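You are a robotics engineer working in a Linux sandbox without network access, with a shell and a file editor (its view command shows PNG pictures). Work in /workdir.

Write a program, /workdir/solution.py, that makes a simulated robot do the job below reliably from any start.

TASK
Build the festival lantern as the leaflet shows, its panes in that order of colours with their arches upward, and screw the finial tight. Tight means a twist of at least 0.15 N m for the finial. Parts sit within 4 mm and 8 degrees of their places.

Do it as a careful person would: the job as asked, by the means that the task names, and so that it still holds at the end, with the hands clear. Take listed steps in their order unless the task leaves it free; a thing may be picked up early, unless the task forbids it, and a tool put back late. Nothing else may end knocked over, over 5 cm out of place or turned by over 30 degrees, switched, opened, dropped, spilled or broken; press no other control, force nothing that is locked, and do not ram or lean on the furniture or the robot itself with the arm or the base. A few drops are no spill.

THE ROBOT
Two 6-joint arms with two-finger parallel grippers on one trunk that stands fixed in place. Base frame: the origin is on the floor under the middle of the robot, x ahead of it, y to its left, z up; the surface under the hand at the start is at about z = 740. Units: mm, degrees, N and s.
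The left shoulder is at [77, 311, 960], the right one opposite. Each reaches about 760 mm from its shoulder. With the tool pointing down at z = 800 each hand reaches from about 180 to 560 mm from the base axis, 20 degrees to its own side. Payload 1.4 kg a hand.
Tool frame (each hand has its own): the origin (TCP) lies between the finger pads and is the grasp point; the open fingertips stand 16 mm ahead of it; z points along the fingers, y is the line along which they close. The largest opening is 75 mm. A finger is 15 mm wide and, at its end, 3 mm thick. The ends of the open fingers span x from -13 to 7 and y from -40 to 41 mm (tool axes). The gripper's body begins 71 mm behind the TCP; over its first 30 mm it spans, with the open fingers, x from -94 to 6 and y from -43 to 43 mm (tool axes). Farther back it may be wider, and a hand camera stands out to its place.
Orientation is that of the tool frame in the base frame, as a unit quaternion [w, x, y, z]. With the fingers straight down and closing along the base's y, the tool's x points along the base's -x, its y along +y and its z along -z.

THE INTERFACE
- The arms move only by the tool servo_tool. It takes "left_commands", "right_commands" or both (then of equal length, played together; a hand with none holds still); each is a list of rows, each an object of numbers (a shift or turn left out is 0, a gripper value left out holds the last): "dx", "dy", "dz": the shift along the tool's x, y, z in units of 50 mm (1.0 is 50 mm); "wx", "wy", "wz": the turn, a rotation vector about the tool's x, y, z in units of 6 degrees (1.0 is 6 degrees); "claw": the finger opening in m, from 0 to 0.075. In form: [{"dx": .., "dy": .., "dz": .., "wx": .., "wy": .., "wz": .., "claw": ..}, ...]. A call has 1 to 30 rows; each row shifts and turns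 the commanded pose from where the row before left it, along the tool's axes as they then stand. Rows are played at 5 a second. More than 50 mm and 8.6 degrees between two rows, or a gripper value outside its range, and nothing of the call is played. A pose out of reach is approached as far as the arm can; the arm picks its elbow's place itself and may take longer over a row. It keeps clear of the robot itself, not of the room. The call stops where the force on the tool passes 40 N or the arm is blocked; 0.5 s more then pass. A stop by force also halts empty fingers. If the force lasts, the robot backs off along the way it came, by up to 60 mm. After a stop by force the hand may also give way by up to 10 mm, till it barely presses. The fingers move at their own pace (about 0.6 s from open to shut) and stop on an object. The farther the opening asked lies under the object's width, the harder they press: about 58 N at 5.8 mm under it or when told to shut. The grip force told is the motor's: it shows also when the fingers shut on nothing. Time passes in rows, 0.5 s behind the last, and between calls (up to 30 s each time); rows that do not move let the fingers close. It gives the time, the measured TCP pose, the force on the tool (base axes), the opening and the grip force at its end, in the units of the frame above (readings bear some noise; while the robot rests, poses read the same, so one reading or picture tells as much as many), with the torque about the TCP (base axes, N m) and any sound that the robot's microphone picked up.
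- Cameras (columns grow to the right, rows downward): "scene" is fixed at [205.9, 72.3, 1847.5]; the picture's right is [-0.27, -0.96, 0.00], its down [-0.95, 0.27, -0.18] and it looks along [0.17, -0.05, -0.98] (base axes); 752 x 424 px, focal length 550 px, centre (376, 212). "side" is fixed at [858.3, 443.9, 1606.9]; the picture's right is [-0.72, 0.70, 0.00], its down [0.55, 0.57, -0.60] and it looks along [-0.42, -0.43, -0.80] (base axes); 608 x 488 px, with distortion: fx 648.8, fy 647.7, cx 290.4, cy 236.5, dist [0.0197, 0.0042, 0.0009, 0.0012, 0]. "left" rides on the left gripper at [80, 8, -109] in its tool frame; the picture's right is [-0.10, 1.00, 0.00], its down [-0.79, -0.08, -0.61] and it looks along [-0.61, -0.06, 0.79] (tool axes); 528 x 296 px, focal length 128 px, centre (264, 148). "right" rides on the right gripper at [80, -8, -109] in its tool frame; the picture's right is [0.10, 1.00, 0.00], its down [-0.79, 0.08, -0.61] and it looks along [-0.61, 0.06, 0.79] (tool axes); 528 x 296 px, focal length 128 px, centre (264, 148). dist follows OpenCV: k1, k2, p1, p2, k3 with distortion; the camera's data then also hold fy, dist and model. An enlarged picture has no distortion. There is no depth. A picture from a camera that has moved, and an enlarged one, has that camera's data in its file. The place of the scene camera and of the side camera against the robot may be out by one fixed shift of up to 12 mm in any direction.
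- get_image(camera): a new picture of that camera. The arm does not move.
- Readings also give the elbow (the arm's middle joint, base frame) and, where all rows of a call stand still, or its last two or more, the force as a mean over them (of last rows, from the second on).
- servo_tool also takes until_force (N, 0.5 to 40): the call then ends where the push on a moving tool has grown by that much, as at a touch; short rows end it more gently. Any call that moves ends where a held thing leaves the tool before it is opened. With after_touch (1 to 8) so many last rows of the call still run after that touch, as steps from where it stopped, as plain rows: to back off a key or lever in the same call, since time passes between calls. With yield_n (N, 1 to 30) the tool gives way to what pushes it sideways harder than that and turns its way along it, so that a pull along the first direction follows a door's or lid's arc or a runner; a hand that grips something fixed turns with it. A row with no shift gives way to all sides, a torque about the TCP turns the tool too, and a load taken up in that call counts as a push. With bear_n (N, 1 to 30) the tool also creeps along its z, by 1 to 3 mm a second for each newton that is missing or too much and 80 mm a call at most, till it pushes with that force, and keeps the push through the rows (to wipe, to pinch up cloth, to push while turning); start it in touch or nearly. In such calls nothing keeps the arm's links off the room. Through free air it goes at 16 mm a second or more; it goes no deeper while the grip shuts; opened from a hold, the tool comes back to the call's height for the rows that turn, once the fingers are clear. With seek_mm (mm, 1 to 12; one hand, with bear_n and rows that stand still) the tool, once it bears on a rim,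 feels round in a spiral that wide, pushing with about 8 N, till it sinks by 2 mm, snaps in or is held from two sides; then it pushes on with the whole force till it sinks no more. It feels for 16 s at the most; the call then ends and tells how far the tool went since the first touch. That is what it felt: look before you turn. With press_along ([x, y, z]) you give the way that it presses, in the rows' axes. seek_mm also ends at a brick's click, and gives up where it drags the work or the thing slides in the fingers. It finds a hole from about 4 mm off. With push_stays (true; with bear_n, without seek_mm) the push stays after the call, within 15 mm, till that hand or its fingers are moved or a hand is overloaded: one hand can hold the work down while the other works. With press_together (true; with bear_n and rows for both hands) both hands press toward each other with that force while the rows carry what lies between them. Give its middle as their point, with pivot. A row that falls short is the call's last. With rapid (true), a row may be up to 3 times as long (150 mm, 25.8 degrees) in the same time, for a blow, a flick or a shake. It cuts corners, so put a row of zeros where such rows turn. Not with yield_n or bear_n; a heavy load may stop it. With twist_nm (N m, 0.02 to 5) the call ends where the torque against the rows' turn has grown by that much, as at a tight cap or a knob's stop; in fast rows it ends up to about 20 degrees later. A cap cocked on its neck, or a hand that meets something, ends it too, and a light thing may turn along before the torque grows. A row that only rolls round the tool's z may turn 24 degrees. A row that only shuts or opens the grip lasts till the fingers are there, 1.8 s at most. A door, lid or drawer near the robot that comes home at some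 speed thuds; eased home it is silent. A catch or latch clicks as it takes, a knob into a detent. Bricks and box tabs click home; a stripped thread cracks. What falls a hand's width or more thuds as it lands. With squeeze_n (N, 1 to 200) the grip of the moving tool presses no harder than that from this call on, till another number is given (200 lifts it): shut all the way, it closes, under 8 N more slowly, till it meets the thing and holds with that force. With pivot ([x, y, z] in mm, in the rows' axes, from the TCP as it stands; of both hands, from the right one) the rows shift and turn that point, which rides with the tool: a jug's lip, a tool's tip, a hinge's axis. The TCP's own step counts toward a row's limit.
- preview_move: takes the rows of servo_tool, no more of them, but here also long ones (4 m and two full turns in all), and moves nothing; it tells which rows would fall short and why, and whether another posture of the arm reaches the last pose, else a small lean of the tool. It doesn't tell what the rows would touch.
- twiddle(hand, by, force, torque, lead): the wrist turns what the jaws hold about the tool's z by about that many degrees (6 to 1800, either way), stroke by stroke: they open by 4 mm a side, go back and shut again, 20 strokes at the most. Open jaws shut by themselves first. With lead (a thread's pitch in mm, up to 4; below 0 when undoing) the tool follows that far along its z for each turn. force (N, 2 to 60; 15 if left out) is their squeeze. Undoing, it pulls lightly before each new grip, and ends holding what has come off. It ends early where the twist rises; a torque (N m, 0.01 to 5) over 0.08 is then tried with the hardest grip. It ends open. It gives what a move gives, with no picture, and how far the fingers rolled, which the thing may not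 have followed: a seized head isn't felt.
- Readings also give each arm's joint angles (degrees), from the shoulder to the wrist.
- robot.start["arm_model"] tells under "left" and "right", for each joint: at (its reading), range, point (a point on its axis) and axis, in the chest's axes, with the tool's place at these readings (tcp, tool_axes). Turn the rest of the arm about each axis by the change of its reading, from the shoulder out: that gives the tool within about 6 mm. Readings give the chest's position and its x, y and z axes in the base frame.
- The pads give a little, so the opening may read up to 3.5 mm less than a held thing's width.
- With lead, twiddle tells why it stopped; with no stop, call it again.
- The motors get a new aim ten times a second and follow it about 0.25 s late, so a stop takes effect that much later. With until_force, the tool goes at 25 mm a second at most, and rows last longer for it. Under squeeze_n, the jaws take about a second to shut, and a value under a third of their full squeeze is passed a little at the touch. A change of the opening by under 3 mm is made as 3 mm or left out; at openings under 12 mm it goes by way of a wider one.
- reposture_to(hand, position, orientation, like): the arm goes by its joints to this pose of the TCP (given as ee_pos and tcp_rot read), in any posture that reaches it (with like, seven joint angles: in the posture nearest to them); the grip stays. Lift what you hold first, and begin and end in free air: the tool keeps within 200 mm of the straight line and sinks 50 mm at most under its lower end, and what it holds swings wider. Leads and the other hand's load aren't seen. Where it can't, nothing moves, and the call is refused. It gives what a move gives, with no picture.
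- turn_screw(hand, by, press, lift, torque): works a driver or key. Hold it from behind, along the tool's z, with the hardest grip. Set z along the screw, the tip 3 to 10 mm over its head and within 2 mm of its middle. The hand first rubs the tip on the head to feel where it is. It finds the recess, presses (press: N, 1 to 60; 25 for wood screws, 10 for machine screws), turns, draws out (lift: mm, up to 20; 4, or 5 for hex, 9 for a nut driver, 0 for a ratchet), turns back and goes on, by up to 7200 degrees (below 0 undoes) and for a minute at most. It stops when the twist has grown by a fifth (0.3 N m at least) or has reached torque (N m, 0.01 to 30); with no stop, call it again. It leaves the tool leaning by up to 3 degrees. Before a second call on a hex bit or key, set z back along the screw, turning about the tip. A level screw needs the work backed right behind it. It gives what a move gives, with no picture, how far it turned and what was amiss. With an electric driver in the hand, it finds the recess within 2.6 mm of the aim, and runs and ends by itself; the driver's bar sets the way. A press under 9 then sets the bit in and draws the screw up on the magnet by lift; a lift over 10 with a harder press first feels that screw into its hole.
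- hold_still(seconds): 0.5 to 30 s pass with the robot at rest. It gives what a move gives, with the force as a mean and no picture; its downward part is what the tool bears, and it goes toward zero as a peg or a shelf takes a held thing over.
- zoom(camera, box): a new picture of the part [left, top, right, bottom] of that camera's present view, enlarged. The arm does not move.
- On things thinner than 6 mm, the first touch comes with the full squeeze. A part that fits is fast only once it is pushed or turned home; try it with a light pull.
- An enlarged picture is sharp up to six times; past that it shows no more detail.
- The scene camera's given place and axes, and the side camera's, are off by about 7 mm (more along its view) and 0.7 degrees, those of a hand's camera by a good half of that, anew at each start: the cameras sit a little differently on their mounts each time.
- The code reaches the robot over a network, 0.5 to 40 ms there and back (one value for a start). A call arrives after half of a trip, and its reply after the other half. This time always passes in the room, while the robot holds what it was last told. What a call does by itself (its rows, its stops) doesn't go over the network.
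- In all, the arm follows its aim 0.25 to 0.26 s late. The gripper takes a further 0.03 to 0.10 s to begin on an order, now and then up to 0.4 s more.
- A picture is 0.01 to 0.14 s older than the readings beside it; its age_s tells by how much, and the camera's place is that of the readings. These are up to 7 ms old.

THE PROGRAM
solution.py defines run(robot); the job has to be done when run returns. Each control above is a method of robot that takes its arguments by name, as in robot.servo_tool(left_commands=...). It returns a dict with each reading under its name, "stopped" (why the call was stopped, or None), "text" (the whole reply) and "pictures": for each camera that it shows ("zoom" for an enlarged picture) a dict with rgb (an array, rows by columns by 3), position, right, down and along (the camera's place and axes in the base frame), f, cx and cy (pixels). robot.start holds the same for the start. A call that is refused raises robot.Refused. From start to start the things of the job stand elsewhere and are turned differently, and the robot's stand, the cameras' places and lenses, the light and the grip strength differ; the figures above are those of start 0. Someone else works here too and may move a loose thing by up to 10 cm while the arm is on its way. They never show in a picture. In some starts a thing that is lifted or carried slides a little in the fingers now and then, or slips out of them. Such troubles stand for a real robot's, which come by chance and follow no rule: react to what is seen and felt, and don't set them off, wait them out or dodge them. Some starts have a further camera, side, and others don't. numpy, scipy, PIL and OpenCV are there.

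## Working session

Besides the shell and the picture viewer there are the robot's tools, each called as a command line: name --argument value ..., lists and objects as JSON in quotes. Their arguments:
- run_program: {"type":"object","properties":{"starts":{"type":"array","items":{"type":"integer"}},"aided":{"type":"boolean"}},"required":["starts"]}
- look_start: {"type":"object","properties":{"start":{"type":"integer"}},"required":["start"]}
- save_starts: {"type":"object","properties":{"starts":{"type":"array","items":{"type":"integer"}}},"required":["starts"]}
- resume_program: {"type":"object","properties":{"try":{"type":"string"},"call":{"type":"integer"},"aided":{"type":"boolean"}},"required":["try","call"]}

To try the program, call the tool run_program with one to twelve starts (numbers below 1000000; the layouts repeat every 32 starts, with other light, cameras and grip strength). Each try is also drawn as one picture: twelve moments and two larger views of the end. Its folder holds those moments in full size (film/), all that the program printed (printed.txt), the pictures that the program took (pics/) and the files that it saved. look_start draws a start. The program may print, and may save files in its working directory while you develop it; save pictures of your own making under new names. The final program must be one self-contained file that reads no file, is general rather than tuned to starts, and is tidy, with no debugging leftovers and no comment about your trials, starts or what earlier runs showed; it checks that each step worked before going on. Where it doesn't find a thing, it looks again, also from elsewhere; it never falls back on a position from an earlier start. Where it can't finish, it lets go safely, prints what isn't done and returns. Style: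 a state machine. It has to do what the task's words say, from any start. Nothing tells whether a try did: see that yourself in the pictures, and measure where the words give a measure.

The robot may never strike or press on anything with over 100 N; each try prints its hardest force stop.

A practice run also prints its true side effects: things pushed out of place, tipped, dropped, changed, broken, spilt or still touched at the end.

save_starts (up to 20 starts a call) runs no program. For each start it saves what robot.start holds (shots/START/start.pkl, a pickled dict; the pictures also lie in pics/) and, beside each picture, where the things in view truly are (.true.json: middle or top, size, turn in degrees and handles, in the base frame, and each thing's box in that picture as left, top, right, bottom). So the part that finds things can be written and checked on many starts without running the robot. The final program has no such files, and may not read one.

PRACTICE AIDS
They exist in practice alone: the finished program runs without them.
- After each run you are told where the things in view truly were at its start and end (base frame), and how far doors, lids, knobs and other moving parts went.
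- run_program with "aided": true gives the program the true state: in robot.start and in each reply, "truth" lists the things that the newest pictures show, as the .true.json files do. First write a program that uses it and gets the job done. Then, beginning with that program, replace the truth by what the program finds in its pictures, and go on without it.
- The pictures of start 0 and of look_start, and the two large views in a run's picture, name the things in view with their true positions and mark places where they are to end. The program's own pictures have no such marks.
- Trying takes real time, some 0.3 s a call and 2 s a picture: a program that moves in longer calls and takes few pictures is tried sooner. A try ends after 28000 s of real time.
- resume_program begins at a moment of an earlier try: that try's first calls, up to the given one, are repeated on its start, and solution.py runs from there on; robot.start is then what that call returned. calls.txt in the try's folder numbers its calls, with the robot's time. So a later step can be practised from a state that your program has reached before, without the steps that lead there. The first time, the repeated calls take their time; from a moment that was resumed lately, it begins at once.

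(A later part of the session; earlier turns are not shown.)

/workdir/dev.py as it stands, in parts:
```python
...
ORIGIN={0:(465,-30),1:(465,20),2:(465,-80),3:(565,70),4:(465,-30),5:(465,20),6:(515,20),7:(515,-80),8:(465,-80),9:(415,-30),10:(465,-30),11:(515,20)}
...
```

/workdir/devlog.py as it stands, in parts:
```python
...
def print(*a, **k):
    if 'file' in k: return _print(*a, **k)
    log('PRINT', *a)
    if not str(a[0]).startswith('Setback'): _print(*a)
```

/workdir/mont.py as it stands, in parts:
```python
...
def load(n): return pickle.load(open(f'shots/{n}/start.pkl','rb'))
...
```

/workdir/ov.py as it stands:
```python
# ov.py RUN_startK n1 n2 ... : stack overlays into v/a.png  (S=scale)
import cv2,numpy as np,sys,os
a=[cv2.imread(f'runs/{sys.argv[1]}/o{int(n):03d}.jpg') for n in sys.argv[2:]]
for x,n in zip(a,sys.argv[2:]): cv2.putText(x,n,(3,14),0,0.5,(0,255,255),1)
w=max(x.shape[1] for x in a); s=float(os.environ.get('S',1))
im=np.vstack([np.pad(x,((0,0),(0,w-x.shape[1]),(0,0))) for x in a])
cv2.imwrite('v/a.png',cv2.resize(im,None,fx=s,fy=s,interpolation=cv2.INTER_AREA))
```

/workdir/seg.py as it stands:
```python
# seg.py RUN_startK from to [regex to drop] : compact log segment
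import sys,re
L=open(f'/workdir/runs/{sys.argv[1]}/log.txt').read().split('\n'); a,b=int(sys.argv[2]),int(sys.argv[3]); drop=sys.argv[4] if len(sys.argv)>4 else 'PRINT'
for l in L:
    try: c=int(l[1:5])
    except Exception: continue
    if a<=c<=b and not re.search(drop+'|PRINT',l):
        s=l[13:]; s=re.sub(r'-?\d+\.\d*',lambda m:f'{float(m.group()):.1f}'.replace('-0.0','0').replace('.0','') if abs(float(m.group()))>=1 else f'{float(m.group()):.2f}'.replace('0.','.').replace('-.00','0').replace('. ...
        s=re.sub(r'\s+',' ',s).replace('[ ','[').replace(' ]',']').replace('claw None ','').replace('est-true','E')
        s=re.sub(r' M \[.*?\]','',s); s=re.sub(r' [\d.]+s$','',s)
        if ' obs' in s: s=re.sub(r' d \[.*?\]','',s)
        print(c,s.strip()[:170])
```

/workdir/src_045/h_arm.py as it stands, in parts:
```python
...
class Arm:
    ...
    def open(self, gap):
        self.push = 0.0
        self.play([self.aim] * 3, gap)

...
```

```bash
cd /workdir && python3 seg.py 045_start99 515 541 | cut -c1-215; python3 seg.py 045_start98 1085 1112 | cut -c1-215
```

```text
515 play l n51 tcp [49.1 -1.3 120.7] err [.69 -.68 .70] .15 F [1.2 .70 -.20] gap 3 g27
518 obs135 l tcp [49.8 .05 121.4] sup 1835/.85
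518 green [79 -1.3 33.8] ax[-18.4 2.5] | E [-.75 -.42 .44] tilt 18 moved [.09 3.7 -1.9 2.6 .23 .03] sup 65/.79
520 FIND find_in_hand True green [79.2 -1.3 33.6] ax[-18.3 2.5] | E [-.61 -.36 .27] tilt 18 z.95 perched False moved .20
520 STATE fit green sb0 rt1423
521 play l n4 tcp [47.8 -2 123] err [.68 -.31 .74] .14 F [-2.1 .70 .40] gap 3 g27.5
524 obs136 l tcp [47.7 -2.2 123.4] sup 1836/.84
524 green [76.3 .30 35.1] ax[-17.9 .21] | E [-.11 -.54 .90] tilt 18 moved [-.01 -.04 -.29 .01 .04 .01] sup 67/.84
525 play l n6 tcp [28.3 -3.2 118.7] err [-.62 -1.2 -1.8] .53 F [1.7 -1.2 .20] gap 3 g27.3
528 obs137 l tcp [28.4 -2.8 118] sup 1910/.82
528 green [56.3 .30 29.5] ax[-17.4 -.14] | E [-.80 .20 .51] tilt 17 moved [.16 -.24 .03 -.16 -.14 -.08] sup 87/.83
529 play l n2 tcp [28.7 -3 118.4] err [-.82 -1.1 -.77] .10 F [-.80 .50 -.60] gap 3 g27.5
532 obs138 l tcp [28.8 -3 118.8] sup 1913/.81
532 green [56.7 .03 30.2] ax[-17.4 -.05] | E [-.35 -.01 .18] tilt 18 moved [.08 .01 -.06 .09 -.07 -.08] sup 83/.77
533 play l n6 claw 0 {'squeeze_n': 3} tcp [30.1 -3.5 120.6] err [.45 -1.7 1.2] .23 F [-.30 .90 -.10] gap 3.4 g6.1
534 play l n4 tcp [30.5 -1.8 113.6] err [.06 -.27 1.1] .44 F [-.10 -.70 0] gap 3.4 g6.4
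537 obs139 l tcp [30 -3.4 114.1] sup 1900/.82
537 green [57.9 -.30 25.6] ax[-17.4 -.11] | E [-.15 -.38 .54] tilt 17 moved [-.04 -.03 0 -.03 .02 .01] sup 76/.81
538 play l n8 tcp [49.8 -2.9 111.5] err [-5.3 -.99 -2.5] 1.8 F [.50 -1.3 .60] gap 5.4 g6.8
538 SETBACK fit the left arm cannot reach there
538 STATE recover green sb1 rt1476
539 STATE search green sb1 rt1489
540 STOPPED stopped in row 5 (left hand): the held thing left the tool; the commanded pose is now the measured one
540 TEXT heard: thud, thud, thud, thud
540 play l n40 tcp [51.2 -2.8 150.9] err [428.2 -431.6 -96.8] 152.8 F [.10 -.60 1.2] gap 0 g29.6
540 SETBACK search the left arm was stopped: stopped in row 5 (left hand): the held thing left the tool; the commanded pose is now the measured one
540 STATE recover green sb2 rt1500
540 STATE examine green sb2 rt1500
541 play l n11 tcp [48.1 7.3 177.8] err [-.47 -.52 -1.4] .21 F [.50 -.40 -.10] gap 0 g30.2
1085 play r n3 tcp [-7.9 6.8 214.7] err [.90 .75 -2.1] .87 F [-.30 .60 -.90] gap 24.4 g35.4
1087 obs289 r tcp [-7.4 6.1 214.8] sup 317/.82
1087 finial [2.6 -2.2 202.8] ax[-.22 .08] moved [-.01 .04 0 -.01 .15 0] sup 55/.78
1087 dome [2.2 -1.5 111.7] ax[-.46 .06] | E [-.19 -1.5 .74] tilt 0 moved [-.03 .01 0 -.01 0 0] sup 31/.60
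1087 ring [.48 -1.7 106.5] ax[-.24 -.01] | E [-.55 -1.7 .47] tilt 0 moved [0 .07 0 0 -.01 0] sup 111/1
1088 play r n2 tcp [-7.4 6 215.3] err [1.5 -.01 -1.8] .67 F [-.40 -.10 -.70] gap 24.4 g34.8
1090 obs290 r tcp [-7.7 6.3 215.3] sup 319/.83
1090 finial [2.3 -2 203.3] ax[-.17 .22] moved [.01 -.01 -.01 0 0 0] sup 53/.77
1090 dome [2.1 -1.4 111.8] ax[-.47 .07] | E [-.30 -1.4 .74] tilt 0 moved [-.02 .01 0 -.01 0 0] sup 33/.64
1090 ring [.39 -1.7 106.5] ax[-.25 0] | E [-.63 -1.7 .47] tilt 0 moved [-.07 -.09 0 0 -.01 0] sup 110/1
1091 play r n2 tcp [-7.6 6.4 215.6] err [1.9 -.19 -1.5] .65 F [.50 -.30 -1.1] gap 24.4 g34.7
1093 obs291 r tcp [-7.7 6.5 215.4] sup 318/.82
1093 finial [2.3 -1.8 203.4] ax[-.25 .22] moved [0 .01 .05 -.02 .06 0] sup 53/.76
1093 dome [2 -1.3 111.8] ax[-.48 .08] | E [-.34 -1.2 .75] tilt 0 moved [-.01 .04 0 -.01 0 0] sup 32/.63
1093 ring [.39 -1.5 106.5] ax[-.25 0] | E [-.63 -1.5 .48] tilt 0 moved [-.07 -.07 0 0 -.01 0] sup 110/1
1094 play r n2 tcp [-9.1 6.5 215] err [.93 -.53 -1.9] .64 F [-.80 1.4 -1.4] gap 24.4 g34.9
1096 obs292 r tcp [-8.9 6.6 214.9] sup 326/.83
1096 finial [1 -1.7 202.9] ax[-.17 .18] moved [.02 0 .01 .04 -.13 0] sup 55/.79
1096 dome [2 -1.2 111.8] ax[-.48 .09] | E [-.40 -1.1 .75] tilt 0 moved [.02 0 0 -.01 0 0] sup 35/.63
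1096 ring [.31 -1.5 106.5] ax[-.26 .01] | E [-.71 -1.5 .48] tilt 0 moved [-.08 -.01 0 0 -.01 0] sup 113/1
1097 play r n2 tcp [-8.9 7.3 213.1] err [.79 -.63 -.89] .69 F [0 .90 -.10] gap 24.4 g34.9
1097 STATE release finial sb0 rt3028
1097 STATE thread finial sb0 rt3028
1098 play r n5 tcp [-8.5 6.7 213.6] err [1.5 -1.3 7.8] 2.2 F [-.60 .10 2.5] gap 24.4 g34.3
1099 play r n5 tcp [-9.2 5.1 213.9] err [1.6 -1.7 6.5] 2.4 F [.10 1.7 3.2] gap 24.4 g35.3
1100 play r n6 tcp [-7.7 8.6 214.1] err [3.8 -.23 15.2] 4.2 F [-1.2 -.30 6] gap 24.4 g34.7
1101 play r n3 tcp [-7.8 9.3 213.8] err [.05 .90 -2.9] .65 F [-1 -2.1 -1.2] gap 24.4 g35.1
1101 STATE tug finial sb0 rt3064
1103 obs293 r tcp [-8.7 8.8 213.7] sup 274/.86
1103 dome [2 -1.3 111.8] ax[-.49 .09] | E [-1.4 -2.2 -.25] tilt 0 moved [-.46 -.11 0 0 0 0] sup 27/.70
1103 finial [.29 -.30 201.6] ax[.01 -1.4] moved [.13 -.01 -.04 .03 -.90 0] sup 44/.81
1104 play r n3 tcp [-8.9 9.1 217.1] err [.64 .04 -4.7] .93 F [.20 .70 -1.4] gap 24.4 g34.5
1106 obs294 r tcp [-8.4 8.1 217] sup 230/.89
1106 dome [2.8 -1.8 116.2] ax[-1.7 .59] | E [-.54 -3.3 1.2] tilt 1 moved [.59 -.97 4.4 -1.1 -.81 -.01] sup 38/.89
1107 play r n2 tcp [-9.3 9.3 212.8] err [.28 -.05 -2.2] 1.2 F [-1 -.40 .10] gap 24.4 g35
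1109 obs295 r tcp [-8.9 9.9 213.2] sup 279/.84
1109 finial [.43 .19 200.3] ax[-.44 .04] moved [-.13 .11 -.36 .09 .07 0] sup 33/.65
1109 dome [1.4 .04 111.8] ax[-.55 .08] | E [-.99 -1.9 .75] tilt 0 moved [-.12 .22 0 -.01 -.02 0] sup 28/.69
1109 ring [.34 -.04 106.5] ax[-.29 .01] | E [-.69 -2 .49] tilt 0 moved [-.93 .33 .01 .03 -.02 .13] sup 94/.99
1109 ROOF a-6 h88.6 sway [.20 .70] tw .10 push 0 Fz .10 Mz 0 raw -.01 trim [2.1 0] hand[1 0 -1 0 -1 1] d [2 2] y168 r [1 2] y-29
1110 play r n3 claw 42 tcp [-8.5 10 212.7] err [.79 .15 -2.8] .33 F [.30 -.30 -.90] gap 42.4 g.10
1110 STATE reach finial sb0 rt3095
1110 SETBACK reach the right arm cannot reach there
1110 STATE recover finial sb1 rt3095
1111 play r n5 tcp [-8.9 10.9 212.4] err [.51 .32 -1.6] .73 F [-.50 -.40 -.40] gap 42.4 g.10
1112 play r n3 claw 42 tcp [-8.9 10.9 212.5] err [.51 .32 -1.5] .72 F [-.70 -.10 -.30] gap 42.4 g.20
1112 STATE reach finial sb1 rt3097
1112 SETBACK reach the right arm cannot reach there
1112 STATE recover finial sb2 rt3097
```

```bash
cd /workdir && cat rel.py | cut -c1-200; cat > aft.py <<'EOF'
import pickle,sys,numpy as np
np.set_printoptions(precision=0,suppress=True,linewidth=200)
run=sys.argv[1]; O=[o for o in pickle.load(open(f'runs/{run}/obs.pkl','rb')) if o['n']>0 and o.get('truth')]
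def things(o):
    t=o['truth']; return t['things'] if isinstance(t,dict) else t
p=np.array([x['centre'] for x in things(O[0]) if 'pillar' in x['name']])
from dev import ORIGIN
org=np.array([*ORIGIN[int(run.split('start')[1])%32],749])
for c in map(int,sys.argv[2:]):
    o=min(O,key=lambda o:abs(o['call']-c)); print('call',o['call'],'base',o['base'][:2,3].round(1).tolist(),round(float(np.degrees(o['base'][1,0])),1),'tcp',o['tool'][:3,3],'y',(o['tool'][:3,1]*100))
    print('   ',' '.join(f"{x['name'].split()[-1][:3]}{(np.array(x['centre'])-org)}t{x['tilt']:.0f}y{x['yaw']:.0f}" for x in things(o) if np.abs(np.array(x['centre'])-org)[:2].max()<190 and x['name'].split()[-1] in('pillar','pane','holder','candle')))
EOF
python3 aft.py 045_start96 382 387; python3 aft.py 043_start65 334 342;  python3 aft.py 043_start64 678 686; python3 seg.py 045_start107 1030 1061 | cut -c1-200
```

```text
import sys,re,glob,numpy as np
def vec(s): return np.array([float(x) for x in s.split()])
for d in sorted(glob.glob(f'runs/{sys.argv[1]}_*')):
    L=open(d+'/log.txt').read().split('\n'); st=None; last=None; part=''; put=''
    for i,l in enumerate(L):
        if 'STATE ' in l: st=l.split('STATE ')[1].split()
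        if '| put' in l: put=' '.join(l.split('| put ')[1].split(']')[1].split()[:2])
        m=re.search(r'play (\w) n\d+ claw (\S+) .*tcp \[(.*?)\] err \[(.*?)\].* F \[(.*?)\]',l)
        if ' ax[' in l and st and len(st)>1 and l[13:].split()[0]==st[1]: part=l[13:]
        if m:
            e=vec(m[4])
            if st and st[0]=='release' and m[2]!='None' and st[1] in ('pillar','green','pink','blue'):
                nxt=next(x for x in L[i:] if ' obs' in x)
                p=vec(re.search(r'\[(.*?)\]',part)[1]); ax=vec(re.search(r'ax\[(.*?)\]',part)[1])
                print(d[-2:],l[1:5],st[1][:3],m[1],put,p.round(0),'ax',ax.round(1),'jump',(e-last[0]).round(1),'F',last[1].round(0),'sup',nxt.split('sup ')[1].split()[0].split('/')[1])
            last=(e,vec(m[5]))
call 382 base [0.5, 0.3] -0.0 tcp [-59.   -30.    95.74] y [76.65 64.23 -0.26]
    pil[ 58. -33.  69.]t0y-121 pil[58. 33. 69.]t0y-120 pil[ 50. 145.  53.]t0y-90 pil[  0. -66.  69.]t0y-120 pil[-57. -33.  69.]t0y-130 hol[ 1.  0. 24.]t0y59 can[ 1.  0. 50.]t0y-102
call 387 base [-0.2, -0.4] -0.1 tcp [-66.12 -22.29 125.34] y [76.73 64.12 -0.29]
    pil[ 56. -16.  73.]t22y-115 pil[47. 16. 72.]t23y-83 pil[ 50. 145.  53.]t0y-90 pil[ -59. -135.    8.]t90y-36 pil[-58. -34.  69.]t0y-89 hol[ 0. -1. 24.]t0y58 can[ 0. -1. 50.]t0y-99
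call 333 base [0.4, 0.2] 0.0 tcp [-57.92 -32.76  95.58] y [64.42 76.48  0.56]
    pil[ 57. -33.  69.]t0y-121 pil[57. 33. 69.]t0y-120 pil[ 50. 145.  53.]t0y-90 pil[  0. -66.  69.]t0y-129 pil[-56. -34.  69.]t1y-120 hol[ 0.  0. 24.]t0y23 can[-1.  0. 50.]t0y151
call 342 base [4.5, -3.4] -0.3 tcp [-71.91 -18.6  191.2 ] y [91.96 39.29 -0.59]
    pil[  81. -140.    8.]t90y-119 pil[ 33. -16.  30.]t100y-11 pil[ 50. 145.  53.]t0y-90 pil[ -68. -108.    7.]t90y124 pil[  -8. -114.   15.]t102y42 hol[ 4. -4. 24.]t0y21 can[ 5. -3. 50.]t0y152
call 678 base [-0.9, -9.3] -0.3 tcp [ 55.49  -7.87 121.64] y [100.     0.62   0.72]
    pil[157. 101.   1.]t86y123 pan[-52.  95.   2.]t90y134 pan[57. -7. 75.]t0y91 pil[-1. 56. 69.]t0y-142 pil[ -1. -75.  69.]t0y-99 pil[ -59. -141.    8.]t90y-54 pil[-58.  24.  69.]t0y-63 hol[-1. -9. 24.]t0y92 can[ 0. -9. 50.]t0y-112
call 688 base [-0.9, -9.3] -0.3 tcp [ 37.16  -6.99 121.76] y [100.    -0.03  -0.  ]
    pil[157. 101.   1.]t86y123 pan[-52.  95.   2.]t90y134 pan[39. -6. 75.]t0y90 pil[-1. 56. 69.]t0y-142 pil[ -1. -75.  69.]t0y-99 pil[ -59. -141.    8.]t90y-54 pil[-58.  24.  69.]t0y-63 hol[-1. -9. 24.]t0y92 can[ 0. -9. 50.]t0y-112
1032 obs256 l tcp [34.7 3.3 92.3] sup 1781/.76
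1032 green [58.6 .28 24.5] ax[-19.1 .73] | E [3.2 -.17 .08] tilt 19 moved [-.07 -1.5 .37 -1.2 .07 .03] sup 71/.78
1033 play l n3 tcp [34.8 2.5 92.2] err [-3 -6.1 .72] 3.1 F [-4.5 2.2 11] gap 3.5 g29.4
1036 obs257 l tcp [34.8 3 92] sup 1773/.76
1036 green [58.6 .22 24.6] ax[-19.2 .51] | E [3.2 -.40 .12] tilt 19 moved [0 -1.1 .35 -.88 .05 .11] sup 74/.80
1037 play l n3 tcp [34.9 3 91.6] err [-3.2 -5.7 .50] 3.2 F [-3.2 1.7 11.4] gap 3.5 g29.1
1040 obs258 l tcp [35 3 91.6] sup 1769/.76
1040 green [58.6 .14 24.7] ax[-19.2 .55] | E [3.2 -.45 .17] tilt 19 moved [-.02 -1.1 .43 -.88 .04 .11] sup 74/.75
1041 play l n3 tcp [35.5 2.9 91.1] err [-2.6 -5.5 .54] 3.1 F [-4.5 1.9 12] gap 3.5 g29.1
1044 obs259 l tcp [35.6 2.7 91.3] sup 1763/.76
1044 green [58.9 .09 24.8] ax[-19.1 .47] | E [2.6 -.56 .31] tilt 19 moved [-.09 -1.4 .46 -1.1 .07 .06] sup 73/.74
1045 play l n3 tcp [36.1 2.6 90.8] err [-2 -5.2 .66] 3.3 F [-5 4.3 13.6] gap 3.5 g28.8
1048 obs260 l tcp [36 2.6 90.8] sup 1768/.77
1048 green [59 -.28 24.8] ax[-18.9 .65] | E [2.7 -.80 .42] tilt 19 moved [-.04 -1.2 .64 -1 .01 .12] sup 74/.76
1049 play l n6 claw 0 {'squeeze_n': 3} tcp [37 3.5 87.1] err [-1.1 -4.2 -3] 3 F [-1.3 -1.4 5.4] gap 4.1 g5.5
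1050 play l n2 tcp [36.3 3.9 82.1] err [.62 -2.9 -3] 3.2 F [.90 -1.8 4.2] gap 4.1 g5.7
1053 obs261 l tcp [36.5 4.2 79.9] sup 1700/.76
1053 green [62.1 -.15 15.3] ax[-21.2 2.2] | E [6.2 -.53 -8.8] tilt 22 moved [-.36 1.3 .27 1.3 .21 .03] sup 57/.75
1054 play l n6 tcp [43 5.3 74.2] err [-11.3 -4.1 -8.6] 2.1 F [-.50 -2.2 3.2] gap 4.1 g4.7
1055 play l n5 tcp [45.5 5.2 67.6] err [-10 -5.1 -8.8] 2.3 F [-.10 -1.5 .30] gap 4.1 g4.6
1055 STATE release green sb2 rt3862
1056 TEXT heard: thud
1056 play l n3 claw 18 tcp [43.5 10.7 63.6] err [-12.1 .48 -12.9] 1.2 F [.90 .10 0] gap 18 g0
1057 TEXT heard: thud
1057 play l n5 tcp [30.4 22.5 76.6] err [-9.5 2.9 -14.2] .86 F [.10 -1.1 -.60] gap 18 g.10
1057 STATE check green sb2 rt3878
1060 obs262 l tcp [26.4 18.1 74.5] sup 801/.34
1060 green [59.1 1 15.6] ax[-1.5 .43] | E [23 -30.6 -6.5] tilt 51 moved [-.82 .47 -.64 .45 1.4 -.71] sup 7/.06
1060 DOUBTFUL ['pillar [-56.2 -28 15.9] ax[-.14 0] | E [-102.3 59 51] tilt 108', 'pillar [4.7 68.8 16.1] ax[-.21 -.07] | E [-56.5 29.8 .12] tilt 0', 'pillar [-53.6 38 16] ax[-
1060 SETBACK check the green does not sit in its place
1060 STATE recover green sb3 rt3881
1060 STATE examine green sb3 rt3881
1061 play l n14 tcp [39.2 32.6 162] err [-9.6 4.9 -13.8] .37 F [-2.1 .60 .40] gap 18 g0
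```

```bash
cd /workdir && python3 seg.py 045_start107 850 1030 'obs|play . n[0-9]+ claw 75' | cut -c1-190 | awk 'NR<=24 || /STATE|FIND|TEXT|take/' | head -70; python3 ov.py 045_start107 257
```

```text
852 pink [31.8 -60.6 16.4] ax[-8.7 15.5] | E [1.2 -.05 .33] tilt 18 moved [-.02 -.50 -.02 -.45 -.01 -.01] sup 46/.60
854 FIND find_in_hand True pink [31.8 -60.7 16.4] ax[-8.7 15.5] | E [1.3 -.04 .29] tilt 18 z.95 perched False moved .10
855 play l n5 tcp [16 -39.5 95.2] err [-4 .16 -7] 1.7 F [-1.2 1.5 .90] gap 3.2 g29.1
858 pink [31.7 -60.6 16.4] ax[-8.7 15.8] | E [1.2 .25 .22] tilt 19 moved [.04 -.22 .04 -.23 -.03 .03] sup 48/.62
859 play l n5 tcp [16.6 -38.3 95.1] err [-3.3 1.1 -7] 1.5 F [-1.3 .70 .40] gap 3.2 g29
862 pink [31.8 -60.5 16.5] ax[-8.8 15.9] | E [1.2 .47 .26] tilt 19 moved [.02 -.03 .07 -.06 0 .01] sup 50/.63
863 play l n5 tcp [15.6 -39.3 94.8] err [-3.9 .38 -7.1] 1.7 F [-1.5 1 2.4] gap 3.2 g29.1
866 pink [32 -60.5 16.4] ax[-8.9 16.2] | E [1.3 .62 .08] tilt 19 moved [-.06 -.12 -.07 -.12 .04 .01] sup 51/.63
867 play l n6 tcp [13.3 -34.5 98.2] err [1.2 -8.4 -7] 3.8 F [1.4 -2.8 .10] gap 3.2 g29.3
870 pink [31.5 -59 20.3] ax[-10.5 17.5] | E [1.6 .15 .48] tilt 21 moved [.43 .48 0 .42 -.27 .03] sup 63/.76
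871 play l n5 tcp [15 -33.7 99] err [1.5 -10.4 -4.6] 4.5 F [2.4 -3.7 1.8] gap 3.5 g29.4
874 pink [32.8 -57.6 21] ax[-10.3 17.6] | E [1.1 .59 .13] tilt 21 moved [.22 -.38 -.10 -.21 -.18 -.02] sup 67/.76
875 play l n5 tcp [16 -33.7 95.8] err [1.4 -8.3 -4.7] 4.1 F [-.20 0 .90] gap 3.2 g29.3
878 pink [33.1 -58.1 18.9] ax[-10.1 17] | E [1.5 .62 .26] tilt 20 moved [.04 -.60 .07 -.50 -.01 .05] sup 64/.79
879 play l n4 tcp [16 -34.9 95.5] err [1.2 -10 -4.4] 4.5 F [.30 -1.9 .70] gap 3.2 g29.6
882 pink [34 -58.1 17.8] ax[-10 17.5] | E [1.5 0 .03] tilt 21 moved [.03 -.38 .09 -.30 -.03 .03] sup 67/.80
883 play l n4 tcp [16.7 -34.5 95.7] err [2.1 -8.9 -3.7] 4.4 F [3.3 -3.7 1.4] gap 3.2 g29.1
886 pink [34.2 -58 17.2] ax[-10.1 17.2] | E [1.7 .90 .54] tilt 21 moved [-.02 -.57 .05 -.43 .01 .04] sup 66/.78
887 play l n4 tcp [16.6 -34 95.2] err [1.9 -8.6 -4.1] 4.2 F [.80 -1.8 1] gap 3.2 g29.9
890 pink [34.1 -57.5 18.4] ax[-10 17.3] | E [1.6 .47 -.34] tilt 21 moved [0 -.44 .08 -.30 .01 .06] sup 70/.80
891 play l n4 tcp [16.4 -34.4 95] err [2.2 -8.6 -4.5] 4.5 F [-.40 -1.1 .50] gap 3.2 g28.9
894 pink [34.6 -57.4 17.6] ax[-10.1 17.3] | E [.98 .63 -.15] tilt 21 moved [-.04 -.67 -.03 -.48 .03 .01] sup 69/.79
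895 play l n6 claw 0 {'squeeze_n': 3} tcp [15.2 -32 93] err [.78 -6.5 -6.6] 4.1 F [2.9 -2.6 2] gap 4.9 g7.4
896 play l n5 tcp [12.2 -29.5 91.5] err [1.4 -8.5 -5.4] 4 F [1.1 -3 1] gap 5.5 g7.4
899 STATE recover pink sb1 rt3129
900 STATE examine pink sb1 rt3149
908 FIND find_near False pink [28.1 -47.8 16.1] ax[-8.9 15.3] | E [16.4 -14.3 -62] tilt 20 z.95 perched False moved 0
908 STATE search pink sb2 rt3179
918 FIND find_part False pink [28.1 -47.8 16.1] ax[-8.9 15.3] | E [-27.6 -308.3 14] tilt 0 z.95 perched False moved 0
925 FIND find_part False pink [28.1 -47.8 16.1] ax[-8.9 15.3] | E [-27.6 -308.3 14] tilt 0 z.95 perched False moved 0
932 FIND find_part False pink [28.1 -47.8 16.1] ax[-8.9 15.3] | E [-27.6 -308.3 14] tilt 0 z.95 perched False moved 0
939 FIND find_part False pink [28.1 -47.8 16.1] ax[-8.9 15.3] | E [-27.6 -308.3 14] tilt 0 z.95 perched False moved 0
941 TEXT heard: thud
947 FIND find_part True pink [-85.7 163.1 2.1] ax[29.9 -48.9] | E [3.8 -.53 -7] tilt 97 z0 perched False moved 191.5
947 STATE examine pink sb2 rt3301
953 FIND find_near True pink [-89.3 162.6 14.7] ax[31.5 -47.4] | E [1.3 .05 .54] tilt 97 z-.12 perched True moved 7.9
953 STATE choose pink sb2 rt3317
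953 STATE plan pink sb2 rt3317
953 STATE choose pink sb2 rt3323
953 STATE plan green sb2 rt3323
953 take l at [-25 352 0] tilt20 w4 c2.8 q[-7 40 83 55 110 82] | put l at [56 2 16] tilt27 w4 c20.1 q[32 50 67 39 82 -60]
953 STATE fetch green sb2 rt3328
982 STATE carry green sb2 rt3430
992 STATE fit green sb2 rt3511
```

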